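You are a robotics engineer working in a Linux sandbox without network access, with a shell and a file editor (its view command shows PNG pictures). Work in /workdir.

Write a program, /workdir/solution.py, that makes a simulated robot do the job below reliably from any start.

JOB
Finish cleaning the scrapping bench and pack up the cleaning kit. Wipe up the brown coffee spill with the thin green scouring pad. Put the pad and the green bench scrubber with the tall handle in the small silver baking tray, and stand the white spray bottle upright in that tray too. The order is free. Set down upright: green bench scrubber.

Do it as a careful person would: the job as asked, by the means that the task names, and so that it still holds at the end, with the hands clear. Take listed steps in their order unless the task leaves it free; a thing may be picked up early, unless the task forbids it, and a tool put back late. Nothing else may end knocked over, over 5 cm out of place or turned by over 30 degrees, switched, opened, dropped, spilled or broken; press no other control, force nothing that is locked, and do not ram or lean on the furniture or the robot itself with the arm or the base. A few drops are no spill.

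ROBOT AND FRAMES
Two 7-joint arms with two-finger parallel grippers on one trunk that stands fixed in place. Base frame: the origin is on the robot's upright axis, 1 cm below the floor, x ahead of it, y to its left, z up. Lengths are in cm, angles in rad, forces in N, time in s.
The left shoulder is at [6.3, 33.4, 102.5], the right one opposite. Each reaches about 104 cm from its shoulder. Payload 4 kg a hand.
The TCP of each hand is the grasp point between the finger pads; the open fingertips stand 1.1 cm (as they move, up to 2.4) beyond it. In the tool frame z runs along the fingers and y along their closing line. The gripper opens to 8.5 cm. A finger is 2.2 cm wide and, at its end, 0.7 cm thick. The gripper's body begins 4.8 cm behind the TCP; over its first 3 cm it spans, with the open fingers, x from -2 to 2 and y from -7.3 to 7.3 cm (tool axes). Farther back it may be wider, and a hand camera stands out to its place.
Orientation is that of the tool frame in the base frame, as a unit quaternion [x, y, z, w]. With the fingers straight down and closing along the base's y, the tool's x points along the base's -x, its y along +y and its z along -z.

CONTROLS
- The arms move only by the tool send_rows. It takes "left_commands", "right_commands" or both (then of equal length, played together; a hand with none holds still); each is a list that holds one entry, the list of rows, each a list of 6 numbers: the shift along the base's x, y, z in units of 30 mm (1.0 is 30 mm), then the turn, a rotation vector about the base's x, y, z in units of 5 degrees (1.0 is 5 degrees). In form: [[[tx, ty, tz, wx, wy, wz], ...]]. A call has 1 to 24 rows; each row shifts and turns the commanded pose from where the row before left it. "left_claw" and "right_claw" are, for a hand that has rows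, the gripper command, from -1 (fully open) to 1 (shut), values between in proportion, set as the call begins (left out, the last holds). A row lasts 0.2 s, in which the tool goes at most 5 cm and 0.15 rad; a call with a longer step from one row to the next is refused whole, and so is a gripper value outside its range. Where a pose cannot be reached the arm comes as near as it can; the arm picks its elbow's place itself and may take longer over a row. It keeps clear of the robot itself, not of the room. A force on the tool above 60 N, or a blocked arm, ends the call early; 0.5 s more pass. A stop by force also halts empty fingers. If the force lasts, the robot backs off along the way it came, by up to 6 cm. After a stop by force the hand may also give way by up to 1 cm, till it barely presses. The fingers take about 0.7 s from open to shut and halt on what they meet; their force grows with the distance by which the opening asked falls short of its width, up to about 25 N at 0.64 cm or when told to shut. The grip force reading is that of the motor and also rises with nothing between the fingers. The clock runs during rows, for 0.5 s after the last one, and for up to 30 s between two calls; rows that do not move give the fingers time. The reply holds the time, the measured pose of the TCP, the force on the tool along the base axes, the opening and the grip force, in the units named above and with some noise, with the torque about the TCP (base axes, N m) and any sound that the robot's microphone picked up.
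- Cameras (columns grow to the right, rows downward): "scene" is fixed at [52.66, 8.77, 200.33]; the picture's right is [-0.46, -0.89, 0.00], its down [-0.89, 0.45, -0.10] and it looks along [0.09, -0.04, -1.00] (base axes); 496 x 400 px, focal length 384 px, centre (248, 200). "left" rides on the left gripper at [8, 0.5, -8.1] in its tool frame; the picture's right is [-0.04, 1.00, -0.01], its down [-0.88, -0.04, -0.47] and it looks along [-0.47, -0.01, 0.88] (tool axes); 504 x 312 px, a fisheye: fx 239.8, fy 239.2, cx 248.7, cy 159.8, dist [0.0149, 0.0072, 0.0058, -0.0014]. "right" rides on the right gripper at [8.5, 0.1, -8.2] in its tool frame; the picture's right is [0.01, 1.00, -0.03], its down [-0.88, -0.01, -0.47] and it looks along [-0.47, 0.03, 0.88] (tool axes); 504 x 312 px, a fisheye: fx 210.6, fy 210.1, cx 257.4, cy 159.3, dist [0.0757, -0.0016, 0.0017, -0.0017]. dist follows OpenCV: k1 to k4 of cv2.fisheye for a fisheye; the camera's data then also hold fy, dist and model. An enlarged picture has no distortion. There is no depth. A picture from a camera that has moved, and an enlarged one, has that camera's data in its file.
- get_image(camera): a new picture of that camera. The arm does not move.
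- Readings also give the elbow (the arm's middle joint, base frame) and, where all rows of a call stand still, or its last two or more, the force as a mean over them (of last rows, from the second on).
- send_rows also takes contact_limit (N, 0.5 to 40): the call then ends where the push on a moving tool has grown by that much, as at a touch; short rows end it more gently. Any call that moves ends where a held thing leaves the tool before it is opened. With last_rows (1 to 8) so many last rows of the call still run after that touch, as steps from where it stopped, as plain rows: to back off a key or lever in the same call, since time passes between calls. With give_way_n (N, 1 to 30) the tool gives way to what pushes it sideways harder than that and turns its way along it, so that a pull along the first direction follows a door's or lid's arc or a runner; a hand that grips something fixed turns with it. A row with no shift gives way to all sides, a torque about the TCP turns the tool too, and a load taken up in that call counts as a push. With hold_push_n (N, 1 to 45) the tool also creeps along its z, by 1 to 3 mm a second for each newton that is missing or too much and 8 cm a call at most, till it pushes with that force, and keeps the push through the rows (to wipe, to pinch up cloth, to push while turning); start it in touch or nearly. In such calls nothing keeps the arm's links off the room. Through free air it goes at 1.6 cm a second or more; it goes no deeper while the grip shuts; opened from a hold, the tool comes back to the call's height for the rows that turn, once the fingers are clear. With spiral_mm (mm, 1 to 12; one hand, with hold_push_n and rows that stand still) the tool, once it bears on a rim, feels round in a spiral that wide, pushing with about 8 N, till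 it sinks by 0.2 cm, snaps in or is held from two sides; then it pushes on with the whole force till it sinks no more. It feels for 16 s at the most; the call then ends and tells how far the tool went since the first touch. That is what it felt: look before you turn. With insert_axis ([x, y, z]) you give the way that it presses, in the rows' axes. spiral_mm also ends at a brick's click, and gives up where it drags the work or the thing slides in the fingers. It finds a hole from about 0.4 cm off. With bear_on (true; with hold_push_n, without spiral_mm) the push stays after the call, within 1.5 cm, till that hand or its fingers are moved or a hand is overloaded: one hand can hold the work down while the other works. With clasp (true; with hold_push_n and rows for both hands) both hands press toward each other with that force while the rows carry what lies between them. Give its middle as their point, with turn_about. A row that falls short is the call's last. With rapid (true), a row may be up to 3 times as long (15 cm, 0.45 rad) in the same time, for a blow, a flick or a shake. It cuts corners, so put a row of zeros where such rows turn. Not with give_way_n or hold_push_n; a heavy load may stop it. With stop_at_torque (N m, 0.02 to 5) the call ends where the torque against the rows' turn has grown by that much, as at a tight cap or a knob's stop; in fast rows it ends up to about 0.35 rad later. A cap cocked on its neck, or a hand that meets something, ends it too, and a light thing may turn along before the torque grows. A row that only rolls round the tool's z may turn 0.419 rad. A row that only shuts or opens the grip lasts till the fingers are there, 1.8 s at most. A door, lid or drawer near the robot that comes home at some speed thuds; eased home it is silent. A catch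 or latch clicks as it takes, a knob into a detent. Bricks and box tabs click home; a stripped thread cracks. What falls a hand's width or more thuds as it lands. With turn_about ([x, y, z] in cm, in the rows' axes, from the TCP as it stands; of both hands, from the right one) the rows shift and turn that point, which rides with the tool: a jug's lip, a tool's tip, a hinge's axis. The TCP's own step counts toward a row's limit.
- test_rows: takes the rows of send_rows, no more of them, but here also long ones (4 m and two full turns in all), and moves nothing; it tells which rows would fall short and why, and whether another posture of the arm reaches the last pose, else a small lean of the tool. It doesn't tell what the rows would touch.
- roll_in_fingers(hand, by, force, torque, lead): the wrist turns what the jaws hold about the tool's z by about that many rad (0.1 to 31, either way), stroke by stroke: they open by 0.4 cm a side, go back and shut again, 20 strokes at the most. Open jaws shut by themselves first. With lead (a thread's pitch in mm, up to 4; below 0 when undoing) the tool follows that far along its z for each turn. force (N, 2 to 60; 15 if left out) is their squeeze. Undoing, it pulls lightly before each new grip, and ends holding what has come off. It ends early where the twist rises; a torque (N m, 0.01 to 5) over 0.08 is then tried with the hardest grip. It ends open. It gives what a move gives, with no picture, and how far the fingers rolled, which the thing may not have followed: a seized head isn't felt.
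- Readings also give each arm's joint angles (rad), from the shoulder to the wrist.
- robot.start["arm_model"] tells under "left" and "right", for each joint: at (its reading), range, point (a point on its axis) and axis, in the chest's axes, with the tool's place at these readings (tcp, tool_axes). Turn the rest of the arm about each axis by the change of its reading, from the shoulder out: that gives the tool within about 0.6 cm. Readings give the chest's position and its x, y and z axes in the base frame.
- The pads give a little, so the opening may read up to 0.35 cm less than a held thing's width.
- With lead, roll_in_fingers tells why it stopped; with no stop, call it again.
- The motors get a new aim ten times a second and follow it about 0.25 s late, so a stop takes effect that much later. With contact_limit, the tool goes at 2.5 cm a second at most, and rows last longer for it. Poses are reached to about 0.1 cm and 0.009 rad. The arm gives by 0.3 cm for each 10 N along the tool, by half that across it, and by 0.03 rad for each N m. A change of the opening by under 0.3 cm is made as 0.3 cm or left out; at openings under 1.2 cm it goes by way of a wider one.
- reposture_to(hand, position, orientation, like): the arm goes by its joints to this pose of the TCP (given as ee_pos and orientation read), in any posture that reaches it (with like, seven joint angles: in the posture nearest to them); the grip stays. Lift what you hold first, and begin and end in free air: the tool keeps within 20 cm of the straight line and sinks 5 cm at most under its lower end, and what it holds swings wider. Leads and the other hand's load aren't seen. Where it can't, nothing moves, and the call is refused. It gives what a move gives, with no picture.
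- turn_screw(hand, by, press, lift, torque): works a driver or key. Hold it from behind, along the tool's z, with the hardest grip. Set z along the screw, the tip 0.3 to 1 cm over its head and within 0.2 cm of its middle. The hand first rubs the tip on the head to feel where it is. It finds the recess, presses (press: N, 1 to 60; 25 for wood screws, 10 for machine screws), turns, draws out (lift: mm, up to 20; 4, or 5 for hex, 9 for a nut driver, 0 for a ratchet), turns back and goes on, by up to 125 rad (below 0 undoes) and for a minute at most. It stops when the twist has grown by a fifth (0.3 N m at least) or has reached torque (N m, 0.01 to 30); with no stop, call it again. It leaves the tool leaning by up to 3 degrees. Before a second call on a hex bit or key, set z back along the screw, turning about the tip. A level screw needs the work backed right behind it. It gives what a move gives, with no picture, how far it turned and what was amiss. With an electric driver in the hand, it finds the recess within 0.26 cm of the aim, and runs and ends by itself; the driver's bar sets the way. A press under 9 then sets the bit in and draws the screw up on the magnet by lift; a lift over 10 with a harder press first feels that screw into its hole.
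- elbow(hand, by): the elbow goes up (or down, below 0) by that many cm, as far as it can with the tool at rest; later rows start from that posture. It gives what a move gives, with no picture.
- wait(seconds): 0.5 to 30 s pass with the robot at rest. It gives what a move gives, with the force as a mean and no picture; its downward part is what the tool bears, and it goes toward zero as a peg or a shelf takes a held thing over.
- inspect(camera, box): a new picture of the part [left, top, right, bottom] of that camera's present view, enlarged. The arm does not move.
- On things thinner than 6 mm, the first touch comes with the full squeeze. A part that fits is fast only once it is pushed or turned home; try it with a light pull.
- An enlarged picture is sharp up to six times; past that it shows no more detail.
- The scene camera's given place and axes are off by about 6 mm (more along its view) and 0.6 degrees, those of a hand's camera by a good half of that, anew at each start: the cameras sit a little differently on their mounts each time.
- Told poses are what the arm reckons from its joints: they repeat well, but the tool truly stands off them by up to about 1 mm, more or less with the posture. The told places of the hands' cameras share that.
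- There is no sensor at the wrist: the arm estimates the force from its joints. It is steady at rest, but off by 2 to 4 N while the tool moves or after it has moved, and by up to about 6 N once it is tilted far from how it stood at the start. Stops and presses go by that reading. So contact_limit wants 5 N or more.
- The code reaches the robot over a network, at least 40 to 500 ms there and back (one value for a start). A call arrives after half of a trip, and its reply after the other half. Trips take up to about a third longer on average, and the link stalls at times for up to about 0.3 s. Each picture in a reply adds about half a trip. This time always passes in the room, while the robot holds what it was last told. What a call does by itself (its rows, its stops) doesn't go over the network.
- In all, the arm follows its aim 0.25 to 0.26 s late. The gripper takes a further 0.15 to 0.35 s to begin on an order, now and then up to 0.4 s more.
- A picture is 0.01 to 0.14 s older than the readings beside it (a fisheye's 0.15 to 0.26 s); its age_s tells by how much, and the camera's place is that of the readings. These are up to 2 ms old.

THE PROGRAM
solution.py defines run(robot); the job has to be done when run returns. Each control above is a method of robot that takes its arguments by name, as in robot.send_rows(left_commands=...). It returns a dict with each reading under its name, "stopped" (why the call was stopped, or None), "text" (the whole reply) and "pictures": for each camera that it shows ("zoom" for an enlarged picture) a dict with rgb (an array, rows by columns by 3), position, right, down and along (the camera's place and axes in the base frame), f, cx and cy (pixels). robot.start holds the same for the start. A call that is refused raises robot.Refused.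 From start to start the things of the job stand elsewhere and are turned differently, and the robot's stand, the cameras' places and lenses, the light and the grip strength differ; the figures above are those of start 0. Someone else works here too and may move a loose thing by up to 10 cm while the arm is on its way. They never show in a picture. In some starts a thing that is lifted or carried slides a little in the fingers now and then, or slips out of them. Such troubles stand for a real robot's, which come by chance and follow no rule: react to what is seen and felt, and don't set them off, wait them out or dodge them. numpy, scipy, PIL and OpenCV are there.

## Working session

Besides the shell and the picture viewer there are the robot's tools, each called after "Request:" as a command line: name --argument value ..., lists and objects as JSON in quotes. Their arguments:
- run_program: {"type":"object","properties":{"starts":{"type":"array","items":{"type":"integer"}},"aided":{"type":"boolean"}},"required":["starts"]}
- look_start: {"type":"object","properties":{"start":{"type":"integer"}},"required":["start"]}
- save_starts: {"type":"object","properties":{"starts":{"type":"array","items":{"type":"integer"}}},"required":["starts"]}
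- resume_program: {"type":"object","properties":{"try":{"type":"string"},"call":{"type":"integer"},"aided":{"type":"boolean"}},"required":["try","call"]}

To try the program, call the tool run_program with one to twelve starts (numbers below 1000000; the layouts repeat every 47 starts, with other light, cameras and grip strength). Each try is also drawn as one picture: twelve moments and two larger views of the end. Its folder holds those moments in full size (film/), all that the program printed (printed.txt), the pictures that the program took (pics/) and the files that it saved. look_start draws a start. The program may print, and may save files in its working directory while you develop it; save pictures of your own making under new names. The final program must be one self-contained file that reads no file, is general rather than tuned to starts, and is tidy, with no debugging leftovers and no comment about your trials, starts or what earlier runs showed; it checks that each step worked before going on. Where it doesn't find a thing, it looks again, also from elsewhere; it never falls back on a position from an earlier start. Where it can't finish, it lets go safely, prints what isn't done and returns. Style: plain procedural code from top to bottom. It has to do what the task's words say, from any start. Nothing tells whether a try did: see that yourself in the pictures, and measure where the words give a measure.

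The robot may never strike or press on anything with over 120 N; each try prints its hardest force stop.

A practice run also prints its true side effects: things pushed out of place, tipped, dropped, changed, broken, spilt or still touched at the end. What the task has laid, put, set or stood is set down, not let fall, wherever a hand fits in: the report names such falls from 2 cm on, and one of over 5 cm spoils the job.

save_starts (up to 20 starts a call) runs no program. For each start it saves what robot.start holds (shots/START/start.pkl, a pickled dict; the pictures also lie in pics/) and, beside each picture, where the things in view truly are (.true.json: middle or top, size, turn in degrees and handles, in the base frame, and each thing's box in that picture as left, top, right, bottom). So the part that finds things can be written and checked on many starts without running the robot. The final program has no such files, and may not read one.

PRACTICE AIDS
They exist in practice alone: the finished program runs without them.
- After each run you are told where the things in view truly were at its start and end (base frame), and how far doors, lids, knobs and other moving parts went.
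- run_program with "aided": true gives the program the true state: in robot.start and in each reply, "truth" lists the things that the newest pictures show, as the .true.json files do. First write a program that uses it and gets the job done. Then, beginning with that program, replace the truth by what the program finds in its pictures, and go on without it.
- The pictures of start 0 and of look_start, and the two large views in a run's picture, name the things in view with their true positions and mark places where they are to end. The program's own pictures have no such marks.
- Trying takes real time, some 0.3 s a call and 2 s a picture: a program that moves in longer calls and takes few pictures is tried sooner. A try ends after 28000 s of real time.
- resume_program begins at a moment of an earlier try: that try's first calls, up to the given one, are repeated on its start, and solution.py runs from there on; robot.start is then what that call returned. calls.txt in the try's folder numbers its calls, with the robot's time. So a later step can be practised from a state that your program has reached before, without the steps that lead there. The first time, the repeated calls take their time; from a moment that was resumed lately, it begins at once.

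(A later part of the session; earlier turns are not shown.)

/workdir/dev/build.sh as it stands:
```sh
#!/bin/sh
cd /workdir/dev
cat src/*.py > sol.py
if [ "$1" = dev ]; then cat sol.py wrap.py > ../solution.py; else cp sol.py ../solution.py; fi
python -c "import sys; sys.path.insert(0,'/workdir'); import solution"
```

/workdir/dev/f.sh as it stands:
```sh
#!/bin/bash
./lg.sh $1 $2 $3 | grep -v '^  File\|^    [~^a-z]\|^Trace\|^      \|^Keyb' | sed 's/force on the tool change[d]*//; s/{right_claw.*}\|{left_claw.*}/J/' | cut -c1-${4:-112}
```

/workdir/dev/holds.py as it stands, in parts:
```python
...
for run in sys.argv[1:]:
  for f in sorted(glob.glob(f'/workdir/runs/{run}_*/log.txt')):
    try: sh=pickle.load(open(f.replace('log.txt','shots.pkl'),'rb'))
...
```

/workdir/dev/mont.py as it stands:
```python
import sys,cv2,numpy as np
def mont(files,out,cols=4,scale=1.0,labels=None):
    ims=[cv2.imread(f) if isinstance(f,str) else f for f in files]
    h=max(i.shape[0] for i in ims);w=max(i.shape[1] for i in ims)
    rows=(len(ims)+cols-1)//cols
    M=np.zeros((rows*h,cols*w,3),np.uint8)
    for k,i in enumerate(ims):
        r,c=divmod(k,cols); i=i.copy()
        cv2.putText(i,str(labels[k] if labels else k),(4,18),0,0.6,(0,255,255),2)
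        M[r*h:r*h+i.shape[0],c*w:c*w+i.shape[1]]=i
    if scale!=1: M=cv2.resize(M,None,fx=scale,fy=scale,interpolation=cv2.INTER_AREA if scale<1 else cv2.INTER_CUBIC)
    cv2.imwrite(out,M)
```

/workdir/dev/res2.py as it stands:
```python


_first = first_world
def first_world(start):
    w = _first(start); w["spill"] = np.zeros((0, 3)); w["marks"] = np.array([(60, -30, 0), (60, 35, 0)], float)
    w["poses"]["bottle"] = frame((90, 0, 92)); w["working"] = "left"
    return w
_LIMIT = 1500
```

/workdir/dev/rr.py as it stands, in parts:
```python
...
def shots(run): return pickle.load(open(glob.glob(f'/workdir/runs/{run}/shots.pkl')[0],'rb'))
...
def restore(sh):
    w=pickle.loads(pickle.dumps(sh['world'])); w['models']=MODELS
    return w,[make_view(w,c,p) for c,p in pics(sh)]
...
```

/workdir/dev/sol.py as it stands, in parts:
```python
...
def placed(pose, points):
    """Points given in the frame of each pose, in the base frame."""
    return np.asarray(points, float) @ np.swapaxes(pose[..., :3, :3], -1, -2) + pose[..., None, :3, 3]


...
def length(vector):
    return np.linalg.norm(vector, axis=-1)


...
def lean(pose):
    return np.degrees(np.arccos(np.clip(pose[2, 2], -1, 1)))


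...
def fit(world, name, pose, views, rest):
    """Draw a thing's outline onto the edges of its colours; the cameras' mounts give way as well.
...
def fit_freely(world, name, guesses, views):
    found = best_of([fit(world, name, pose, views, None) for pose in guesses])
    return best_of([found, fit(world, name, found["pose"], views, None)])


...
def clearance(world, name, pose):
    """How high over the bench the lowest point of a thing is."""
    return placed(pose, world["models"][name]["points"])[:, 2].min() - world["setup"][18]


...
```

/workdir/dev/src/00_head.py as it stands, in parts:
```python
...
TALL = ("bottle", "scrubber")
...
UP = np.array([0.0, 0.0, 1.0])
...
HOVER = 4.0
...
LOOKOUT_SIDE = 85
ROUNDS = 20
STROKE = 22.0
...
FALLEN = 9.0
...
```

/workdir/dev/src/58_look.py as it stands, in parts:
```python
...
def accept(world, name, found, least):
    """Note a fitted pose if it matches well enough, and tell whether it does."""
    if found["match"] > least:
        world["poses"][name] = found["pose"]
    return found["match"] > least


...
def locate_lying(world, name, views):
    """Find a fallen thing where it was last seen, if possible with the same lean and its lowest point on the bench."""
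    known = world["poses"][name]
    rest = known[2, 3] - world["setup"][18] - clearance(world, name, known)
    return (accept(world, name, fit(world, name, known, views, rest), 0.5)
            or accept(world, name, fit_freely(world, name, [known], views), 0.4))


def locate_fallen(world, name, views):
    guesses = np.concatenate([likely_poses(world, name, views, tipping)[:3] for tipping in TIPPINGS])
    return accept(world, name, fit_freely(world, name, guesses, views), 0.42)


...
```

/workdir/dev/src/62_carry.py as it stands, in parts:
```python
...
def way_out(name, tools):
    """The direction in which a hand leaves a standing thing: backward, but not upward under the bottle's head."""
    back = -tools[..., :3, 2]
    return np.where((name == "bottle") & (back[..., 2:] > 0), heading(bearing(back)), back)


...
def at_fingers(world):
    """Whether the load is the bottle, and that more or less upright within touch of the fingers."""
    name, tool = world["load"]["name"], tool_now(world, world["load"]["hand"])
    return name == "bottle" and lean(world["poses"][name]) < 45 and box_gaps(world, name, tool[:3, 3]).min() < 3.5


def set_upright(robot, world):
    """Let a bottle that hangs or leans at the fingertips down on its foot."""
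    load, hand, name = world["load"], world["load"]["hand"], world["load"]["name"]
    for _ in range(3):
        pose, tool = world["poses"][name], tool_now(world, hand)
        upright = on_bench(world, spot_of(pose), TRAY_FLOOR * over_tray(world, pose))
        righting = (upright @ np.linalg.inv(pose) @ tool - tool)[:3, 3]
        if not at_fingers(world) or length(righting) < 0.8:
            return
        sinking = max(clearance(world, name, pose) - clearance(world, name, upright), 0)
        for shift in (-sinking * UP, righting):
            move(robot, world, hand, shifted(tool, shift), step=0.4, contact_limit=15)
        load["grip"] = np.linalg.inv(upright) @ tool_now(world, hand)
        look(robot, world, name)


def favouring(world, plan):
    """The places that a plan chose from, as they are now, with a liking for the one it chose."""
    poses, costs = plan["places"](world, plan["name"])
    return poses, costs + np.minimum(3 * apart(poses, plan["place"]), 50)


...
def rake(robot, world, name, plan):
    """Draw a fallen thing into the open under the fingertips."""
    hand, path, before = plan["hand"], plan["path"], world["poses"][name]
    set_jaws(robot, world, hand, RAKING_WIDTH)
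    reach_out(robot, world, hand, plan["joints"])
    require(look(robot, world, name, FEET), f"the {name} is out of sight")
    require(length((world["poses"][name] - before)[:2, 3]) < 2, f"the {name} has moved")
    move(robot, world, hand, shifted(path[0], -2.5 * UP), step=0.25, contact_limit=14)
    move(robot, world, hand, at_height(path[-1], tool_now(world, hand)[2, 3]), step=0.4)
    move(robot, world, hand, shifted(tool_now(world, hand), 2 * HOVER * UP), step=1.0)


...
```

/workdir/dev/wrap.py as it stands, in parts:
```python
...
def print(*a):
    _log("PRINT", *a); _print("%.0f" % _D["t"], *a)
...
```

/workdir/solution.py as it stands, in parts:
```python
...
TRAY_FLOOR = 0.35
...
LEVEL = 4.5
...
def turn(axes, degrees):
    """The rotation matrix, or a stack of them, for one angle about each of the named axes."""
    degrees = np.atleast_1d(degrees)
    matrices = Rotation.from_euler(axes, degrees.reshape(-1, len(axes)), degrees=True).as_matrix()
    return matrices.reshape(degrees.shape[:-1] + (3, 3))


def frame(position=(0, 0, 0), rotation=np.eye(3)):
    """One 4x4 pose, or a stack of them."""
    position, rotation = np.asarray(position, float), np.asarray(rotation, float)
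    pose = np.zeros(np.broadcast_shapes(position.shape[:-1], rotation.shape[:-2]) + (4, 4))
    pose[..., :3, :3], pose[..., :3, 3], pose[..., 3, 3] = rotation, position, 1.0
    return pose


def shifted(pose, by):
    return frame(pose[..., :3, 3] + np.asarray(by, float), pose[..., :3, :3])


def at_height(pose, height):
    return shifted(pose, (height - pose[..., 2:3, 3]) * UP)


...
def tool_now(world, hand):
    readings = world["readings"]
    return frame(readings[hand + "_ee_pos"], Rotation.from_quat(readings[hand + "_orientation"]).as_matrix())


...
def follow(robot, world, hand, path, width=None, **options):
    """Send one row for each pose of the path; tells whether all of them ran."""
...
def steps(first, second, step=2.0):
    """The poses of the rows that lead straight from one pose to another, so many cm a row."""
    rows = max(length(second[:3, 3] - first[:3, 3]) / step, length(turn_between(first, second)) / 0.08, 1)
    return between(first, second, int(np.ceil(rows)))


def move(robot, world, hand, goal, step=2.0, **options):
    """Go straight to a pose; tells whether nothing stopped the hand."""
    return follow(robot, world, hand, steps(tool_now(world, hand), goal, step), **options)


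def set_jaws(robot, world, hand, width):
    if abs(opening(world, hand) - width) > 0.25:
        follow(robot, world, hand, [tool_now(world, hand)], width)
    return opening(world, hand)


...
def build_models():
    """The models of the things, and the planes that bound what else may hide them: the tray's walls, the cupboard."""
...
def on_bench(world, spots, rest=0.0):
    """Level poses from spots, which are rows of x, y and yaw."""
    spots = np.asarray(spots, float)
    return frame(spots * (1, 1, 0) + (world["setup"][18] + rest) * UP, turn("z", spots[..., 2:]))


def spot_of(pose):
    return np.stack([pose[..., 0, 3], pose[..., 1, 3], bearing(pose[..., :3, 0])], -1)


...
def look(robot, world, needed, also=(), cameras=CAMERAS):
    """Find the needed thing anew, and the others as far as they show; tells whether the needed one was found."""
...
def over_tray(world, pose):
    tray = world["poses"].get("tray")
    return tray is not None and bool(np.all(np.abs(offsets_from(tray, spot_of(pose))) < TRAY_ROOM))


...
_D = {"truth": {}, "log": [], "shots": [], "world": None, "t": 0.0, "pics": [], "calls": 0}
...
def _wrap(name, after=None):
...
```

```bash
cd /workdir/dev; cat > t24.py <<'E'
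from rr import *
for f in sorted(glob.glob('/workdir/runs/0[2-4]*/shots.pkl')):
    run=f.split('/')[3]
    if run[:3]<'021': continue
    try: SH=pickle.load(open(f,'rb'))
    except Exception: continue
    for i,sh in enumerate(SH):
        for name in TALL:
            w=sh['world']; t=sh['truth'].get(name)
            if name not in w['poses'] or lean(w['poses'][name])<FALLEN or w['load'] or not t: continue
            try:
                w,v=restore(sh); known=w['poses'][name]; rest=known[2,3]-w['setup'][18]-clearance(w,name,known)
                a,b=fit(w,name,known,v,rest),fit_freely(w,name,[known],v)
            except Exception as e: print(run,i,'err',e); continue
            err=lambda p:length(placed(p,[(-.3,0,13.5) if name=='bottle' else (0,0,10.2)])[0]-t['centre'])
            print(run,i,name[:3],len(v),'tilt',t.get('tilt'),'known %.1f | rest m%.2f e%.0f err%.1f | free m%.2f e%.0f err%.1f cl%.1f'%(err(known),a['match'],a['evidence'],err(a['pose']),b['match'],b['evidence'],err(b['pose']),clearance(w,name,b['pose'])))
E
timeout 560 python t24.py 2>&1 | tail -70
```

```text
021_start49 22 bot 3 tilt 91 known 0.1 | rest m0.72 e212 err0.1 | free m0.72 e212 err0.2 cl0.1
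021_start49 23 bot 2 tilt 91 known 0.1 | rest m0.71 e153 err0.2 | free m0.71 e153 err0.1 cl-0.1
021_start49 24 bot 2 tilt 91 known 0.2 | rest m0.67 e121 err0.2 | free m0.66 e117 err0.2 cl0.0
021_start52 34 bot 3 tilt 99 known 0.2 | rest m0.58 e171 err0.2 | free m0.62 e194 err0.3 cl0.4
021_start52 35 bot 3 tilt 99 known 0.2 | rest m0.65 e216 err0.1 | free m0.68 e232 err0.3 cl0.5
021_start52 36 bot 2 tilt 99 known 0.1 | rest m0.66 e137 err0.2 | free m0.68 e143 err0.2 cl0.3
021_start52 37 bot 2 tilt 99 known 0.2 | rest m0.58 e90 err0.2 | free m0.59 e94 err0.4 cl0.2
021_start55 16 scr 3 tilt 9 known 0.5 | rest m0.63 e169 err0.2 | free m0.64 e178 err0.2 cl0.1
021_start55 17 scr 3 tilt 9 known 0.2 | rest m0.64 e210 err0.2 | free m0.65 e219 err0.2 cl0.1
021_start55 18 scr 2 tilt 9 known 0.2 | rest m0.67 e140 err0.2 | free m0.69 e147 err0.2 cl0.1
021_start55 19 scr 2 tilt 9 known 0.2 | rest m0.65 e115 err0.2 | free m0.66 e116 err0.2 cl0.1
021_start67 18 bot 3 tilt 91 known 108.5 | rest m0.05 e-132 err108.2 | free m0.05 e-129 err107.2 cl-1.6
021_start67 19 bot 3 tilt 91 known 108.5 | rest m0.04 e-140 err108.3 | free m0.09 e-110 err108.6 cl0.2
021_start67 20 bot 3 tilt 91 known 108.5 | rest m0.03 e-144 err108.6 | free m0.09 e-106 err108.0 cl-1.1
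021_start67 21 bot 3 tilt 91 known 108.5 | rest m0.06 e-127 err108.3 | free m0.08 e-118 err107.6 cl-1.3
021_start67 22 bot 3 tilt 91 known 108.5 | rest m0.06 e-131 err108.3 | free m0.06 e-125 err107.7 cl-0.8
021_start67 23 bot 3 tilt 91 known 108.5 | rest m0.05 e-129 err108.6 | free m0.10 e-104 err108.2 cl-0.8
021_start67 24 bot 3 tilt 91 known 108.5 | rest m0.03 e-143 err108.1 | free m0.09 e-107 err105.7 cl-3.4
021_start67 25 bot 3 tilt 91 known 108.5 | rest m0.05 e-135 err108.2 | free m0.07 e-121 err107.7 cl-1.4
023_start70 11 bot 3 tilt 91 known 0.1 | rest m0.63 e157 err0.2 | free m0.64 e161 err0.2 cl0.3
023_start70 12 bot 2 tilt 91 known 0.2 | rest m0.66 e90 err0.2 | free m0.66 e92 err0.7 cl-0.8
023_start70 13 bot 2 tilt 91 known 0.2 | rest m0.64 e74 err0.1 | free m0.65 e75 err0.2 cl0.3
023_start70 14 bot 2 tilt 91 known 0.2 | rest m0.67 e100 err0.2 | free m0.66 e99 err0.6 cl-0.6
023_start70 15 bot 2 tilt 91 known 0.6 | rest m0.65 e111 err0.4 | free m0.62 e104 err1.4 cl-2.2
023_start70 16 bot 3 tilt 91 known 1.4 | rest m0.47 e97 err0.6 | free m0.62 e170 err0.2 cl0.3
023_start70 17 bot 3 tilt 91 known 0.2 | rest m0.62 e194 err0.3 | free m0.63 e199 err0.3 cl0.1
023_start70 18 bot 2 tilt 91 known 0.3 | rest m0.65 e116 err0.3 | free m0.66 e119 err0.3 cl-0.1
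023_start70 19 bot 2 tilt 91 known 0.3 | rest m0.61 e91 err0.2 | free m0.62 e92 err0.3 cl0.2
024_start55 23 bot 3 tilt 91 known 0.8 | rest m0.72 e208 err0.1 | free m0.72 e209 err0.2 cl-0.4
024_start55 24 bot 2 tilt 91 known 0.1 | rest m0.77 e142 err0.2 | free m0.77 e140 err0.2 cl-0.1
024_start55 25 bot 2 tilt 91 known 0.2 | rest m0.72 e113 err0.2 | free m0.71 e113 err0.2 cl-0.1
024_start63 18 bot 3 tilt 91 known 0.4 | rest m0.61 e181 err0.1 | free m0.61 e180 err0.4 cl0.2
024_start63 19 bot 2 tilt 91 known 0.1 | rest m0.65 e127 err0.1 | free m0.64 e121 err0.2 cl-0.1
024_start63 20 bot 2 tilt 91 known 0.1 | rest m0.57 e83 err0.1 | free m0.56 e81 err0.1 cl0.1
024_start67 17 bot 2 tilt 0 known 1.9 | rest m0.29 e3 err1.8 | free m0.41 e31 err2.0 cl0.1
025_start96 38 bot 2 tilt 91 known 0.5 | rest m0.68 e151 err0.3 | free m0.71 e162 err0.5 cl0.2
025_start96 39 bot 2 tilt 91 known 0.5 | rest m0.68 e146 err0.3 | free m0.70 e157 err0.5 cl0.3
025_start96 40 bot 3 tilt 91 known 0.5 | rest m0.63 e205 err0.3 | free m0.63 e207 err0.4 cl0.1
025_start96 41 bot 3 tilt 91 known 0.3 | rest m0.61 e156 err0.2 | free m0.61 e156 err0.4 cl0.2
025_start96 42 bot 2 tilt 91 known 0.2 | rest m0.65 e88 err0.2 | free m0.65 e86 err0.7 cl0.7
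025_start96 43 bot 2 tilt 91 known 0.2 | rest m0.63 e74 err0.2 | free m0.63 e75 err0.3 cl0.2
027_start53 63 bot 3 tilt 91 known 0.2 | rest m0.65 e177 err0.2 | free m0.67 e185 err0.2 cl0.0
027_start53 64 bot 3 tilt 91 known 0.2 | rest m0.66 e211 err0.3 | free m0.67 e221 err0.3 cl0.1
027_start53 65 bot 2 tilt 91 known 0.3 | rest m0.66 e117 err0.2 | free m0.67 e122 err0.1 cl-0.2
027_start53 66 bot 2 tilt 91 known 0.2 | rest m0.70 e91 err0.2 | free m0.71 e95 err0.1 cl-0.1
041_start4702 1 bot 3 tilt 91 known 0.3 | rest m0.62 e165 err0.4 | free m0.61 e164 err0.3 cl-0.3
041_start4702 2 bot 3 tilt 91 known 0.5 | rest m0.64 e203 err0.3 | free m0.63 e201 err0.3 cl-0.1
041_start4702 3 bot 3 tilt 91 known 0.2 | rest m0.60 e153 err0.3 | free m0.60 e153 err0.4 cl0.0
041_start4702 4 bot 3 tilt 91 known 0.4 | rest m0.63 e198 err0.2 | free m0.62 e195 err0.2 cl0.0
041_start4702 5 bot 3 tilt 91 known 0.1 | rest m0.59 e147 err0.2 | free m0.59 e150 err0.5 cl0.2
041_start4702 6 bot 3 tilt 91 known 14.0 | rest m0.04 e-146 err13.6 | free m0.08 e-124 err13.7 cl-3.6
041_start4702 7 bot 3 tilt 91 known 0.1 | rest m0.52 e134 err0.3 | free m0.52 e131 err0.4 cl-0.4
041_start4702 8 bot 2 tilt 91 known 0.3 | rest m0.46 e61 err0.4 | free m0.46 e59 err1.1 cl-1.4
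041_start4702 9 bot 2 tilt 91 known 1.1 | rest m0.45 e51 err0.4 | free m0.36 e23 err2.3 cl-4.8
041_start4702 10 bot 3 tilt 91 known 1.1 | rest m0.43 e81 err0.3 | free m0.51 e131 err0.1 cl0.1
041_start4702 11 bot 3 tilt 91 known 0.1 | rest m0.51 e125 err0.4 | free m0.50 e121 err0.4 cl-0.4
041_start4702 12 bot 2 tilt 91 known 0.4 | rest m0.46 e60 err0.3 | free m0.45 e58 err1.2 cl-1.4
041_start4702 13 bot 2 tilt 91 known 1.2 | rest m0.46 e52 err0.5 | free m0.38 e30 err2.3 cl-4.7
041_start4702 14 bot 3 tilt 91 known 1.2 | rest m0.43 e83 err0.4 | free m0.51 e133 err0.1 cl0.1
041_start4702 15 bot 3 tilt 91 known 0.1 | rest m0.52 e129 err0.4 | free m0.51 e126 err0.4 cl-0.3
041_start4702 16 bot 2 tilt 91 known 0.4 | rest m0.46 e61 err0.3 | free m0.46 e60 err1.2 cl-1.4
041_start4702 17 bot 2 tilt 91 known 1.2 | rest m0.47 e56 err0.5 | free m0.37 e26 err2.3 cl-4.7
041_start4702 18 bot 3 tilt 91 known 1.2 | rest m0.42 e76 err0.3 | free m0.51 e130 err0.2 cl0.1
041_start4702 19 bot 3 tilt 91 known 0.2 | rest m0.52 e131 err0.4 | free m0.51 e128 err0.5 cl-0.4
041_start4702 20 bot 2 tilt 91 known 0.4 | rest m0.46 e59 err0.4 | free m0.45 e58 err1.1 cl-1.3
041_start4702 21 bot 2 tilt 91 known 1.1 | rest m0.46 e54 err0.5 | free m0.36 e23 err2.3 cl-4.8
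041_start4702 22 bot 3 tilt 91 known 1.1 | rest m0.44 e87 err0.3 | free m0.52 e136 err0.2 cl0.1
041_start4702 23 bot 3 tilt 91 known 0.2 | rest m0.53 e135 err0.3 | free m0.53 e134 err0.3 cl0.2
041_start4702 24 bot 2 tilt 91 known 0.3 | rest m0.51 e71 err0.3 | free m0.51 e73 err0.3 cl0.3
041_start4702 25 bot 2 tilt 91 known 0.3 | rest m0.45 e48 err0.2 | free m0.46 e50 err0.3 cl0.3
```

```bash
cd /workdir/dev; python - <<'E'
p='src/58_look.py'; s=open(p).read()
old=s[s.index('    return (accept(world, name, fit(world, name, known, views, rest), 0.5)'):s.index('def locate_fallen')]
s=s.replace(old,'''    resting, free = fit(world, name, known, views, rest), fit_freely(world, name, [known], views)
    return accept(world, name, free if free["match"] > resting["match"] + 0.05 else resting, 0.38)


''')
open(p,'w').write(s)
p='src/62_carry.py'; s=open(p).read()
old=s[s.index('    move(robot, world, hand, shifted(path[0], -2.5 * UP)'):s.index('    move(robot, world, hand, shifted(tool_now(world, hand), 2 * HOVER * UP)')]
s=s.replace(old,'''    move(robot, world, hand, shifted(path[0], -2.5 * UP), step=0.3, contact_limit=7)
    height = tool_now(world, hand)[2, 3] - 0.35
    for tool in path[[0, -1]]:
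        move(robot, world, hand, at_height(tool, height), step=0.4)
''')
open(p,'w').write(s)
p='src/00_head.py'; s=open(p).read(); s=s.replace('ROUNDS = 20','ROUNDS = 28'); open(p,'w').write(s)
E
cat > drop2.py <<'E'

_LIMIT = 1300
_drops = {}
def _g(world): return _drops.setdefault("g", np.random.default_rng(int(abs(world["scene camera"][0]) * 977)))
def wipe_spill(robot, world):
    world["spill"] = world["spill"][:0]
_set = set_down
def set_down(robot, world, plan):
    load = world["load"]; h, name = load["hand"], load["name"]
    if name in _drops or name != "bottle": return _set(robot, world, plan)
    _drops[name] = 1; g = _g(world); st = plan["stops"]
    path = np.concatenate([*map(steps, st[:-1], st[1:])]); n = max(int(len(path) * g.uniform(0, .9)), 1)
    follow(robot, world, h, path[:n])
    T = tool_now(world, h); P = T @ np.linalg.inv(load["grip"]); N = P @ frame((0, 0, 19))
    side = -np.sign(P[:3, 1] @ world["poses"]["bench"][:3, 0])
    move(robot, world, h, N @ frame(rotation=turn("x", 20 * side)) @ np.linalg.inv(N) @ T)
    T = tool_now(world, h); follow(robot, world, h, [T, T, *steps(T, shifted(T, 9 * way_out(name, T)), 3)], 8.0)
    set_jaws(robot, world, h, 0)
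    raise RuntimeError("test drop " + name)
for _n in ("rake", "get_at"): _wrap(_n)
E
./build.sh dev; cat drop2.py >> ../solution.py
```

```text
(no output)
```

Request:
run_program --starts '[4712,4713,4714,4715,4716,4717,4718,4719,4720,4721,4722,4723]' --aided true

```text
start 4712: the program ran to its end; ended at 524 s after 236 calls; force stops 0; side effects: none; picture: runs/042_start4712/film.png
truly, at the start (base frame, cm): scouring pad middle [83.2, -41.8, 91.6], turned -173.0 degrees; baking tray middle [85.2, 3.9, 92.2], turned -133.0 degrees; bench scrubber middle [93.1, -25.1, 101.3], turned 42.0 degrees; sanitiser bottle middle [69.7, -76.9, 104.6], turned 56.0 degrees
truly, at the end (base frame, cm): scouring pad middle [80.6, -3.4, 92.0], turned 136.0 degrees; baking tray middle [85.2, 3.9, 92.2], turned -133.0 degrees; bench scrubber middle [91.0, 10.0, 101.7], turned 137.0 degrees; sanitiser bottle middle [83.7, 5.4, 105.0], turned 138.0 degrees; sanitiser bottle trigger middle [86.4, 3.0, 114.1], turned to -0.0 degrees (shut 0.0, open 20.0)
truly, parts that move: sanitiser bottle trigger turns from 0 (shut) to 20 (open) degrees: -0 at the start, -0 to -0 on the way, -0 at the end; cloth cupboard right door turns from 0 (shut) to 105 (open) degrees: 0 at the start, 0 to 0 on the way, 0 at the end; rinse tap lever turns from 0 (shut) to 60 (open) degrees: -0 at the start, -0 to -0 on the way, -0 at the end; mug cupboard left door turns from 0 (shut) to 105 (open) degrees: 0 at the start, 0 to 0 on the way, 0 at the end
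395 Trouble: test drop bottle
522 Done: the spill is wiped up and the kit stands in the tray.
t 522 cpu 78

start 4713: the program ran to its end; ended at 515 s after 261 calls; force stops 0; side effects: none; picture: runs/042_start4713/film.png
truly, at the start (base frame, cm): scouring pad middle [73.0, -15.7, 92.8], turned -107.0 degrees; baking tray middle [66.6, 22.8, 93.4], turned 79.0 degrees; bench scrubber middle [94.4, 13.1, 102.5], turned -35.0 degrees; sanitiser bottle middle [87.6, -14.8, 105.9], turned -7.0 degrees
truly, at the end (base frame, cm): scouring pad middle [63.9, 29.4, 93.2], turned 79.0 degrees; baking tray middle [66.6, 22.8, 93.4], turned 79.0 degrees; bench scrubber middle [65.1, 15.3, 102.9], turned -11.0 degrees; sanitiser bottle middle [73.5, 28.2, 106.3], turned 79.0 degrees; sanitiser bottle trigger middle [72.8, 24.6, 115.3], turned to -0.0 degrees (shut 0.0, open 20.0)
truly, parts that move: sanitiser bottle trigger turns from 0 (shut) to 20 (open) degrees: -0 at the start, -0 to -0 on the way, -0 at the end
291 Trouble: test drop bottle
291 Trouble: there is no way to carry the bottle
513 Done: the spill is wiped up and the kit stands in the tray.
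t 513 cpu 86

start 4714: the program ran to its end; ended at 371 s after 215 calls; force stops 0; side effects: none; picture: runs/042_start4714/film.png
truly, at the start (base frame, cm): scouring pad middle [85.4, -11.2, 91.7], turned 136.0 degrees; baking tray middle [59.6, 13.1, 92.2], turned -94.0 degrees; bench scrubber middle [86.1, -29.0, 101.4], turned 26.0 degrees; sanitiser bottle middle [89.7, 20.4, 104.7], turned 45.0 degrees
truly, at the end (base frame, cm): scouring pad middle [55.7, 20.0, 92.1], turned -94.0 degrees; baking tray middle [59.6, 13.1, 92.2], turned -94.0 degrees; bench scrubber middle [58.9, 5.4, 101.8], turned -3.0 degrees; sanitiser bottle middle [65.7, 19.1, 105.1], turned 86.0 degrees; sanitiser bottle trigger middle [65.4, 15.5, 114.1], turned to -0.0 degrees (shut 0.0, open 20.0)
truly, parts that move: mug cupboard left door turns from 0 (shut) to 105 (open) degrees: 0 at the start, 0 to 0 on the way, 0 at the end; sanitiser bottle trigger turns from 0 (shut) to 20 (open) degrees: -0 at the start, -0 to -0 on the way, -0 at the end
212 Trouble: test drop bottle
370 Done: the spill is wiped up and the kit stands in the tray.
t 370 cpu 70

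start 4715: the program ran to its end; ended at 505 s after 290 calls; force stops 0; side effects: none; picture: runs/042_start4715/film.png
truly, at the start (base frame, cm): scouring pad middle [48.0, -72.2, 91.6], turned -151.0 degrees; baking tray middle [64.2, -29.6, 92.2], turned -88.0 degrees; bench scrubber middle [67.9, -57.6, 101.3], turned -106.0 degrees; sanitiser bottle middle [68.2, -75.7, 104.7], turned -148.0 degrees
truly, at the end (base frame, cm): scouring pad middle [60.2, -35.9, 92.0], turned -88.0 degrees; baking tray middle [64.2, -29.7, 92.2], turned -88.0 degrees; bench scrubber middle [63.9, -22.0, 101.7], turned -179.0 degrees; sanitiser bottle middle [70.0, -36.0, 105.1], turned -87.0 degrees
truly, parts that move: rinse tap lever turns from 0 (shut) to 60 (open) degrees: -0 at the start, -0 to -0 on the way, -0 at the end; sanitiser bottle trigger turns from 0 (shut) to 20 (open) degrees: -0 at the start, -0 to -0 on the way, -0 at the end; mug cupboard left door turns from 0 (shut) to 105 (open) degrees: 0 at the start, 0 to 0 on the way, 0 at the end
343 Trouble: test drop bottle
504 Done: the spill is wiped up and the kit stands in the tray.
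t 504 cpu 94

start 4716: the program ran to its end; ended at 623 s after 323 calls; force stops 0; side effects: none; picture: runs/042_start4716/film.png
truly, at the start (base frame, cm): scouring pad middle [49.6, -62.8, 92.0], turned -173.0 degrees; baking tray middle [54.8, -34.0, 92.6], turned -47.0 degrees; bench scrubber middle [94.0, -39.5, 101.7], turned -58.0 degrees; sanitiser bottle middle [54.1, -90.5, 105.0], turned 116.0 degrees
truly, at the end (base frame, cm): scouring pad middle [61.7, -35.3, 92.4], turned 133.0 degrees; baking tray middle [54.8, -34.0, 92.6], turned -47.0 degrees; bench scrubber middle [49.5, -28.4, 102.1], turned -137.0 degrees; sanitiser bottle middle [54.4, -43.3, 105.5], turned 133.0 degrees; sanitiser bottle trigger middle [56.9, -46.1, 114.5], turned to -0.0 degrees (shut 0.0, open 20.0)
truly, parts that move: sanitiser bottle trigger turns from 0 (shut) to 20 (open) degrees: -0 at the start, -0 to -0 on the way, -0 at the end; rinse tap lever turns from 0 (shut) to 60 (open) degrees: -0 at the start, -0 to -0 on the way, -0 at the end; mug cupboard left door turns from 0 (shut) to 105 (open) degrees: 0 at the start, 0 to 0 on the way, 0 at the end; mug cupboard right door turns from 0 (shut) to 105 (open) degrees: 0 at the start, 0 to 0 on the way, 0 at the end
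317 Trouble: test drop bottle
330 Trouble: there is no way to carry the bottle
330 Trouble: there is no way to carry the bottle
408 Trouble: the bottle slipped out of the fingers
622 Done: the spill is wiped up and the kit stands in the tray.
t 622 cpu 114

start 4717: the program ran to its end; ended at 402 s after 231 calls; force stops 0; side effects: none; picture: runs/042_start4717/film.png
truly, at the start (base frame, cm): scouring pad middle [74.6, -14.4, 92.0], turned 99.0 degrees; baking tray middle [64.9, 26.1, 92.6], turned -145.0 degrees; bench scrubber middle [93.2, 10.8, 101.7], turned -132.0 degrees; sanitiser bottle middle [96.3, -7.4, 105.0], turned -46.0 degrees
truly, at the end (base frame, cm): scouring pad middle [68.0, 33.0, 92.4], turned -146.0 degrees; baking tray middle [64.9, 26.1, 92.6], turned -145.0 degrees; bench scrubber middle [58.5, 21.8, 102.1], turned -56.0 degrees; sanitiser bottle middle [73.1, 25.5, 105.4], turned 35.0 degrees; sanitiser bottle trigger middle [70.1, 23.4, 114.5], turned to -0.0 degrees (shut 0.0, open 20.0)
truly, parts that move: sanitiser bottle trigger turns from 0 (shut) to 20 (open) degrees: -0 at the start, -0 to -0 on the way, -0 at the end
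215 Trouble: test drop bottle
401 Done: the spill is wiped up and the kit stands in the tray.
t 401 cpu 72

start 4718: the program ran to its end; ended at 431 s after 222 calls; force stops 0; side effects: none; picture: runs/042_start4718/film.png
truly, at the start (base frame, cm): scouring pad middle [65.2, 8.6, 92.6], turned 20.0 degrees; baking tray middle [51.2, 36.8, 93.1], turned 69.0 degrees; bench scrubber middle [90.5, -19.8, 102.3], turned 97.0 degrees; sanitiser bottle middle [80.6, 37.2, 105.6], turned -88.0 degrees
truly, at the end (base frame, cm): scouring pad middle [49.9, 44.2, 93.0], turned 69.0 degrees; baking tray middle [51.2, 36.8, 93.1], turned 69.0 degrees; bench scrubber middle [48.4, 29.7, 102.7], turned 159.0 degrees; sanitiser bottle middle [59.2, 40.9, 106.0], turned -111.0 degrees; sanitiser bottle trigger middle [60.5, 44.3, 115.1], turned to -0.0 degrees (shut 0.0, open 20.0)
truly, parts that move: sanitiser bottle trigger turns from 0 (shut) to 20 (open) degrees: -0 at the start, -0 to -0 on the way, -0 at the end; rinse tap lever turns from 0 (shut) to 60 (open) degrees: -0 at the start, -0 to -0 on the way, -0 at the end
236 Trouble: test drop bottle
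264 Trouble: the bottle slid to the fingertips
430 Done: the spill is wiped up and the kit stands in the tray.
t 430 cpu 71

start 4719: the program ran to its end; ended at 525 s after 217 calls; force stops 0; side effects: sanitiser spray tipped; sanitiser spray on the floor; sanitiser spray was dropped, not set down; sanitiser bottle was let fall 130 cm into its place; picture: runs/042_start4719/film.png
truly, at the start (base frame, cm): scouring pad middle [91.2, -21.5, 93.1], turned 15.0 degrees; baking tray middle [58.5, 25.6, 93.7], turned -141.0 degrees; bench scrubber middle [85.2, 14.9, 102.8], turned -86.0 degrees; sanitiser bottle middle [85.4, -35.4, 106.2], turned 121.0 degrees
truly, at the end (base frame, cm): scouring pad middle [60.4, 32.7, 93.5], turned 39.0 degrees; baking tray middle [58.4, 25.7, 93.7], turned -141.0 degrees; bench scrubber middle [85.2, 14.9, 102.8], turned -86.0 degrees; sanitiser bottle middle [28.2, -3.9, 4.6], turned -21.0 degrees
truly, parts that move: sanitiser bottle trigger turns from 0 (shut) to 20 (open) degrees: -0 at the start, -0 to -0 on the way, -0 at the end
223 Trouble: test drop bottle
261 Trouble: the bottle slid to the fingertips
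261 Trouble: no clear way for the right arm
261 Trouble: no clear way for the right arm
261 Trouble: no clear way for the right arm
261 Trouble: no clear way for the right arm
261 Trouble: no clear way for the right arm
261 Trouble: no clear way for the right arm
261 Trouble: no clear way for the right arm
261 Trouble: no clear way for the right arm
410 Trouble: not found: bottle
525 Trouble: not found: bottle
525 Not done: the bottle is not packed in the tray
525 Not done: the scrubber is not packed in the tray
t 525 cpu 101

start 4720: the program ran to its end; ended at 570 s after 305 calls; force stops 0; side effects: none; picture: runs/042_start4720/film.png
truly, at the start (base frame, cm): scouring pad middle [77.3, -8.5, 93.2], turned 146.0 degrees; baking tray middle [63.6, 30.6, 93.8], turned -74.0 degrees; bench scrubber middle [87.9, 45.9, 102.9], turned -110.0 degrees; sanitiser bottle middle [93.7, 8.1, 106.3], turned 178.0 degrees
truly, at the end (base frame, cm): scouring pad middle [59.3, 24.6, 93.6], turned 109.0 degrees; baking tray middle [62.7, 30.5, 93.8], turned -75.0 degrees; bench scrubber middle [60.4, 39.0, 103.3], turned -166.0 degrees; sanitiser bottle middle [69.6, 26.0, 106.7], turned -75.0 degrees; sanitiser bottle trigger middle [68.6, 29.6, 115.7], turned to -0.0 degrees (shut 0.0, open 20.0)
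truly, parts that move: sanitiser bottle trigger turns from 0 (shut) to 20 (open) degrees: -0 at the start, -0 to -0 on the way, -0 at the end
200 Trouble: test drop bottle
260 Trouble: there is no way to carry the bottle
260 Trouble: there is no way to carry the bottle
260 Trouble: there is no way to carry the bottle
569 Done: the spill is wiped up and the kit stands in the tray.
t 569 cpu 111

start 4721: the program ran to its end; ended at 611 s after 284 calls; force stops 0; side effects: none; picture: runs/042_start4721/film.png
truly, at the start (base frame, cm): scouring pad middle [100.3, -4.4, 93.4], turned -86.0 degrees; baking tray middle [63.4, 12.8, 93.9], turned -160.0 degrees; bench scrubber middle [92.2, 15.9, 103.1], turned 56.0 degrees; sanitiser bottle middle [83.5, -21.5, 106.4], turned 120.0 degrees
truly, at the end (base frame, cm): scouring pad middle [67.2, 18.4, 93.8], turned 20.0 degrees; baking tray middle [63.4, 12.8, 93.9], turned -160.0 degrees; bench scrubber middle [55.6, 9.9, 103.5], turned 110.0 degrees; sanitiser bottle middle [71.9, 9.6, 106.8], turned -161.0 degrees; sanitiser bottle trigger middle [75.4, 10.8, 115.8], turned to -0.0 degrees (shut 0.0, open 20.0)
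truly, parts that move: sanitiser bottle trigger turns from 0 (shut) to 20 (open) degrees: -0 at the start, -0 to -0 on the way, -0 at the end; mug cupboard left door turns from 0 (shut) to 105 (open) degrees: 0 at the start, 0 to 0 on the way, 0 at the end
97 Trouble: test drop bottle
111 Trouble: the bottle slid to the fingertips
609 Done: the spill is wiped up and the kit stands in the tray.
t 609 cpu 95

start 4722: the program ran to its end; ended at 379 s after 216 calls; force stops 0; side effects: none; picture: runs/042_start4722/film.png
truly, at the start (base frame, cm): scouring pad middle [77.8, -23.1, 93.3], turned -112.0 degrees; baking tray middle [64.7, 22.5, 93.8], turned -99.0 degrees; bench scrubber middle [97.5, -6.8, 103.0], turned -127.0 degrees; sanitiser bottle middle [86.6, 25.3, 106.3], turned -83.0 degrees
truly, at the end (base frame, cm): scouring pad middle [61.7, 29.7, 93.7], turned 81.0 degrees; baking tray middle [64.7, 22.5, 93.8], turned -99.0 degrees; bench scrubber middle [63.2, 14.9, 103.4], turned -9.0 degrees; sanitiser bottle middle [70.8, 27.5, 106.7], turned -99.0 degrees; sanitiser bottle trigger middle [71.4, 31.1, 115.7], turned to -0.0 degrees (shut 0.0, open 20.0)
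truly, parts that move: sanitiser bottle trigger turns from 0 (shut) to 20 (open) degrees: -0 at the start, -0 to -0 on the way, -0 at the end
213 Trouble: test drop bottle
378 Done: the spill is wiped up and the kit stands in the tray.
t 378 cpu 69

start 4723: the program ran to its end; ended at 579 s after 265 calls; force stops 0; side effects: none; picture: runs/042_start4723/film.png
truly, at the start (base frame, cm): scouring pad middle [54.6, -67.6, 92.1], turned 80.0 degrees; baking tray middle [65.2, -20.3, 92.7], turned 89.0 degrees; bench scrubber middle [93.1, -32.1, 101.8], turned -135.0 degrees; sanitiser bottle middle [59.4, -87.8, 105.1], turned -158.0 degrees
truly, at the end (base frame, cm): scouring pad middle [61.0, -14.4, 92.5], turned -92.0 degrees; baking tray middle [64.9, -20.2, 92.7], turned 88.0 degrees; bench scrubber middle [64.4, -28.5, 102.2], turned 177.0 degrees; sanitiser bottle middle [70.7, -13.7, 105.5], turned -92.0 degrees; mug middle [61.8, -64.5, 151.4], turned 179.0 degrees; sanitiser bottle trigger middle [70.8, -10.1, 114.6], turned to -0.0 degrees (shut 0.0, open 20.0)
truly, parts that move: sanitiser bottle trigger turns from 0 (shut) to 20 (open) degrees: -0 at the start, -0 to -0 on the way, -0 at the end; rinse tap lever turns from 0 (shut) to 60 (open) degrees: -0 at the start, -0 to -0 on the way, -0 at the end
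302 Trouble: test drop bottle
577 Done: the spill is wiped up and the kit stands in the tray.
t 577 cpu 90
```

```bash
cd /workdir/dev; grep -c " rake" ../runs/042_*/log.txt | tr '\n' ' ' | sed 's/..\/runs\/042_start//g;s/\/log.txt//g'; echo; n=$(grep "test drop" ../runs/042_start4719/log.txt | awk '{print $1}'); ./f.sh 042_start4719 $((n-5)) $((n+42)) 135 | head -70; sed -n '/^def route_costs/,/^def travel/p' src/40_travel.py
```

```text
4712:0 4713:0 4714:0 4715:0 4716:0 4717:0 4718:0 4719:0 4720:0 4721:0 4722:0 4723:0 
97 send r 7 [84.9 -34.9 116.3] F[0 2 -7] w2.99 in[-5.8 0.2 0.7] z17.7 tilt1
98 send r 24 [71.8 9.4 116.4] F[-3 0 -8] w2.99 in[-5.8 0.2 0.6] z17.8 tilt1
99 send r 1 [71.1 11.5 116.3] F[-4 0 -5] w2.99 in[-5.8 0.1 0.7] z17.7 tilt1
100 send r 5 [71.1 11.4 116.2] F[-3 0 -6] w2.96 in[-6.1 0.2 0.5] z17.7 tilt19
101 send r 5 [65.7 4.4 114.8] F[-3 2 -2] w8.04 J in[-8.2 -1.6 -4.3] z13.9 tilt21
102 send r 1 [65.8 4.3 114.6] F[-4 -1 2] w3.25 J in[-7.6 0.0 -5.5] z13.6 tilt19
102 PRINT Trouble: test drop bottle
102 set_down
    #16 bottle m0.70 [57.1 2.4 -113.2] err [-0.1 0.1 0.0] yaw -0.2 lean 19.0/19
105 set_upright
106 send r 1 [65.8 4.3 114.6] F[-4 -1 3] w3.25 {cl: 15} in[-7.6 0.0 -5.5] z13.7 tilt19
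107 send r 19 [58.5 4.7 115.4] F[-5 2 -8] w3.20 {cl: 15} in[-7.5 0.4 -5.3] z14.4 tilt16
    #17 bottle m0.57 [52.4 1.9 -115.2] err [0.6 -0.3 -0.1] yaw -1.2 lean 12.6/16
111 send r 1 [58.5 4.7 115.2] F[-2 -0 -8] w3.20 {cl: 15} in[-7.5 0.4 -5.3] z14.2 tilt16
112 send r 13 [53.6 4.4 115.2] F[-3 1 -6] w3.20 {cl: 15} in[-7.5 0.4 -5.3] z14.2 tilt16
    #18 bottle m0.55 [48.5 1.2 -115.5] err [1.1 -0.4 -0.2] yaw -1.5 lean 10.4/16
116 send r 1 [53.6 4.3 115.1] F[-3 1 -6] w3.20 {cl: 15} in[-7.6 0.5 -5.4] z14.1 tilt16
117 send r 11 [49.7 3.6 115.2] F[-3 -1 -7] w3.20 {cl: 15} in[-7.5 0.5 -5.3] z14.2 tilt16
    #19 bottle m0.54 [44.2 0.4 -115.7] err [0.9 -0.5 -0.1] yaw -1.7 lean 11.4/16
120 let_go
121 MOVED bottle [0.0 -0.2 -0.4] 14
121 send r 1 [49.6 3.7 115.2] F[-4 -2 1] w4.76 J
122 send r 3 [49.6 3.6 114.1] F[-4 -4 9] w4.76
123 MOVED bottle [-1.5 -1.1 0.0] 10
123 send r 7 [47.6 0.9 113.2] F[-4 1 2] w4.76
126 MOVED bottle [0.9 1.4 0.1] 13
126 send r 5 [49.5 3.5 114.1] F[-4 -2 2] w4.76
    #20 bottle NOT FOUND m0.64 [44.2 0.4 -115.7] err [1.2 -0.5 0.2] yaw -3.7 lean 11.4/13
127 MOVED bottle [0.3 0.2 0.0] 14
127 send r 3 [49.7 3.6 113.4] F[-5 -6 13] w4.76
128 MOVED bottle [-1.2 -1.5 -0.1] 10
128 send r 7 [47.6 0.9 112.2] F[-3 1 0] w4.76
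131 MOVED bottle [1.1 1.3 0.1] 14
131 send r 6 [49.7 3.5 113.4] F[-4 -1 2] w4.76
    #21 bottle NOT FOUND m0.61 [44.2 0.4 -115.7] err [0.9 -0.6 0.2] yaw -2.7 lean 11.4/14
132 send r 1 [49.6 3.5 113.4] F[-4 -2 2] w3.96 J
133 MOVED bottle [0.6 0.6 -0.1] 15
133 send r 2 [49.7 3.6 112.5] F[-3 -4 6] w3.96
134 MOVED bottle [-0.7 -0.6 -0.1] 13
134 send r 7 [47.7 1.0 111.8] F[-2 -2 1] w3.96
137 send r 5 [46.3 -0.7 111.4] F[-4 1 1] w3.96
    #23 bottle m0.68 [43.1 3.1 -114.1] err [-0.1 0.1 0.1] yaw -0.1 lean 12.7/13
139 PRINT Trouble: the bottle slid to the fingertips
139 PRINT Trouble: no clear way for the right arm
139 PRINT Trouble: no clear way for the right arm
139 PRINT Trouble: no clear way for the right arm
139 PRINT Trouble: no clear way for the right arm
139 PRINT Trouble: no clear way for the right arm
139 PRINT Trouble: no clear way for the right arm
139 PRINT Trouble: no clear way for the right arm
139 PRINT Trouble: no clear way for the right arm
140 MOVED bottle [-19.4 -5.0 -98.3] 96
140 repo r 28 -6 144 
141 MOVED bottle [1.7 -0.6 -3.4] 93
141 repo r 28 8 125 
142 repo r 47 -2 130 
143 repo r 32 -3 118 
144 repo r 6 -10 123 
def route_costs(world, hand, routes, count):
    """The cost at so many points of each leg of each route of joint angles, closest together at the leg's ends.

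    What the hand carries is best kept low and over the bench.
    """
    arm, load = world["arms"][hand], world["load"]
    share = np.sin(np.linspace(0, np.pi / 2, count))[:, None] ** 2
    joints = (routes[:, :-1, None] + share * np.diff(routes, axis=1)[:, :, None]).reshape(len(routes), -1, 7)
    (centres, radii), costs = balls(arm, joints, opening(world, hand)), strain(slack(arm, joints, 0.0)) / 3
    if load.get("hand") != hand:
        return costs + crowding(world, hand, centres, radii, wanted=9.0)
    skin = placed(chain(arm, joints)[2] @ np.linalg.inv(load["grip"]), world["models"][load["name"]]["skin"][:8])
    depth, _, height = np.moveaxis(placed(np.linalg.inv(world["poses"]["bench"]), skin.mean(-2)), -1, 0)
    costs += np.interp(depth, (-20, 0, 7), (5, 3, 0)) + np.interp(height, (14, 44), (0, 3))
    centres, radii = np.concatenate([centres, skin], -2), np.append(radii, np.zeros(8))
    return costs + crowding(world, hand, centres, radii, [load["name"]], wanted=7.0)


def joint_route(world, hand, goal):
    """Joint angles to pass on a clear way to the goal angles."""
    start = joints_now(world, hand)

    def through(vias):
        return np.concatenate([np.tile(start, (len(vias), 1, 1)), vias, np.tile(goal, (len(vias), 1, 1))], 1)

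    def cost_of(vias):
        costs, legs = route_costs(world, hand, through(vias), 20), length(np.diff(through(vias), axis=1))
        return 2 * costs.mean(1) + worsening(costs).max(1) + legs.sum(1)

    if worsening(route_costs(world, hand, np.array([[start, goal]]), 150)).max() < 1.0:
        return [goal]
    straight = np.tile(start + np.array([[1 / 3], [2 / 3]]) * (goal - start), (32, 1, 1))
    for spread in (0.25, 0.35, 0.5, 0.8):
        vias, _ = improve(cost_of, straight, spread, rounds=22, keep=3)
        if worsening(route_costs(world, hand, through(vias[:1]), 100)).max() < 16 * spread:
            return [*vias[0], goal]
    raise RuntimeError(f"no clear way for the {hand} arm")


def travel(robot, world, hand, goal):
```

```bash
cd /workdir/dev; python - <<'E'
p='src/62_carry.py'; s=open(p).read()
a,b=s.index('def set_upright'),s.index('def favouring')
s=s[:a]+'''def set_upright(robot, world):
    """Let a bottle that hangs or leans at the fingertips down on its foot; if it does not swing, the hand turns."""
    load, hand, name = world["load"], world["load"]["hand"], world["load"]["name"]
    first = world["poses"][name]
    for _ in range(3):
        pose, tool = world["poses"][name], tool_now(world, hand)
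        stiff = length((pose - first)[:2, 3]) > 2.5 and lean(pose) > lean(first) / 2
        spot = spot_of(first if stiff else pose)
        upright = on_bench(world, spot, TRAY_FLOOR * over_tray(world, on_bench(world, spot)))
        righted = upright @ np.linalg.inv(pose) @ tool
        if not at_fingers(world) or length((righted - tool)[:3, 3]) < 0.8 and lean(pose) < LEVEL:
            return
        sinking = max(clearance(world, name, pose) - clearance(world, name, upright), 0)
        for goal in (shifted(tool, -sinking * UP), righted if stiff else frame(righted[:3, 3], tool[:3, :3])):
            move(robot, world, hand, goal, step=0.4, contact_limit=15)
        load["grip"] = np.linalg.inv(upright) @ tool_now(world, hand)
        look(robot, world, name)


'''+s[b:]
open(p,'w').write(s)
E
cat > res3.py <<'E'


def first_world(start):
    sh = _pk.load(open("/workdir/runs/042_start4719/shots.pkl", "rb"))
    w = sh[16]["world"]; w["models"] = build_models()
    w["readings"] = start; _D["world"] = w; w["load"].pop("troubles", 0)
    return w
_LIMIT = 1000
E
./build.sh dev; cat res3.py >> ../solution.py
```

```text
(no output)
```

Request:
resume_program --try "042_start4719" --call 102 --aided true

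```text
start 4719: the program ran to its end; ended at 401 s after 127 calls; force stops 0; side effects: none; picture: runs/043_start4719/film.png
truly, at the start (base frame, cm): scouring pad middle [91.2, -21.5, 93.1], turned 15.0 degrees; baking tray middle [58.5, 25.6, 93.7], turned -141.0 degrees; bench scrubber middle [85.2, 14.9, 102.8], turned -86.0 degrees; sanitiser bottle middle [85.4, -35.4, 106.2], turned 121.0 degrees
truly, at the end (base frame, cm): scouring pad middle [60.3, 33.0, 93.5], turned 38.0 degrees; baking tray middle [58.3, 26.1, 93.7], turned -142.0 degrees; bench scrubber middle [52.3, 21.2, 103.2], turned -52.0 degrees; sanitiser bottle middle [65.9, 26.3, 106.6], turned -130.0 degrees; sanitiser bottle trigger middle [68.2, 29.1, 115.6], turned to -0.0 degrees (shut 0.0, open 20.0)
truly, parts that move: sanitiser bottle trigger turns from 0 (shut) to 20 (open) degrees: -0 at the start, -0 to -0 on the way, -0 at the end; rinse tap lever turns from 0 (shut) to 60 (open) degrees: -0 at the start, -0 to -0 on the way, -0 at the end
246 Trouble: the bottle slid to the fingertips
401 Done: the spill is wiped up and the kit stands in the tray.
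t 401 cpu 38
```

```bash
cd /workdir/dev; ./f.sh 043_start4719 0 30 135 | head -30; ./build.sh dev; cat res2.py >> ../solution.py; echo 'for _n in ("rake", "get_at"): _wrap(_n)' >> ../solution.py
```

```text
0 resumed
0 set_down
    #0 bottle m0.70 [57.1 2.4 -113.1] err [-0.1 0.1 0.1] yaw -0.1 lean 19.0/19
3 set_upright
4 send r 1 [65.8 4.3 114.6] F[-4 -1 3] w3.25 {cl: 15} in[-7.5 0.0 -5.5] z13.7 tilt19
5 send r 19 [58.6 4.7 115.4] F[-4 -1 -7] w3.20 {cl: 15} in[-7.5 0.4 -5.3] z14.4 tilt16
    #1 bottle m0.57 [52.7 2.0 -115.5] err [0.7 -0.4 -0.1] yaw -0.5 lean 12.2/16
9 send r 1 [58.6 4.7 115.2] F[-2 -0 -8] w3.20 {cl: 15} in[-7.5 0.4 -5.3] z14.2 tilt16
10 send r 3 [58.1 4.8 115.2] F[-2 -0 -4] w3.20 {cl: 15} in[-7.6 0.4 -5.3] z13.6 tilt4
    #2 bottle m0.67 [55.1 3.1 -113.0] err [-0.1 0.1 0.0] yaw -0.0 lean 4.6/4
14 send r 1 [58.1 4.9 115.2] F[-2 0 -4] w3.20 {cl: 15} in[-7.6 0.4 -5.3] z13.6 tilt4
15 MOVED tray [-0.3 0.3 0.0] 0
15 send r 5 [56.4 5.4 115.2] F[-3 -1 -5] w3.20 {cl: 15} in[-7.6 0.4 -5.3] z13.6 tilt4
    #3 bottle m0.68 [53.4 3.6 -112.8] err [-0.2 0.1 0.0] yaw 0.2 lean 4.6/4
18 let_go
19 MOVED bottle [-0.5 0.2 -0.1] 2
19 send r 1 [56.4 5.3 115.1] F[-3 -2 4] w4.76 J
20 send r 3 [56.3 5.3 114.1] F[-5 -2 5] w4.76
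21 send r 7 [54.6 2.6 112.8] F[-3 1 2] w4.76
24 MOVED bottle [-0.4 0.2 0.0] 0
24 send r 5 [51.2 -2.7 110.8] F[-2 2 0] w4.76
    #5 bottle m0.63 [53.6 3.6 -112.8] err [-0.1 0.0 -0.1] yaw 0.2 lean 0.1/0
26 PRINT Trouble: the bottle slid to the fingertips
27 repo r 64 -50 122 
28 repo r 26 -82 148 
29 REFUSED reposture_to it found no way there; nothing moved [-1.02 -0.04 0.08 1.94 -0.60 0.40 1.30] [-1.24 -0.06 0.05 2.04 0.21 -0.96 
30 repo r 26 -88 130 
```

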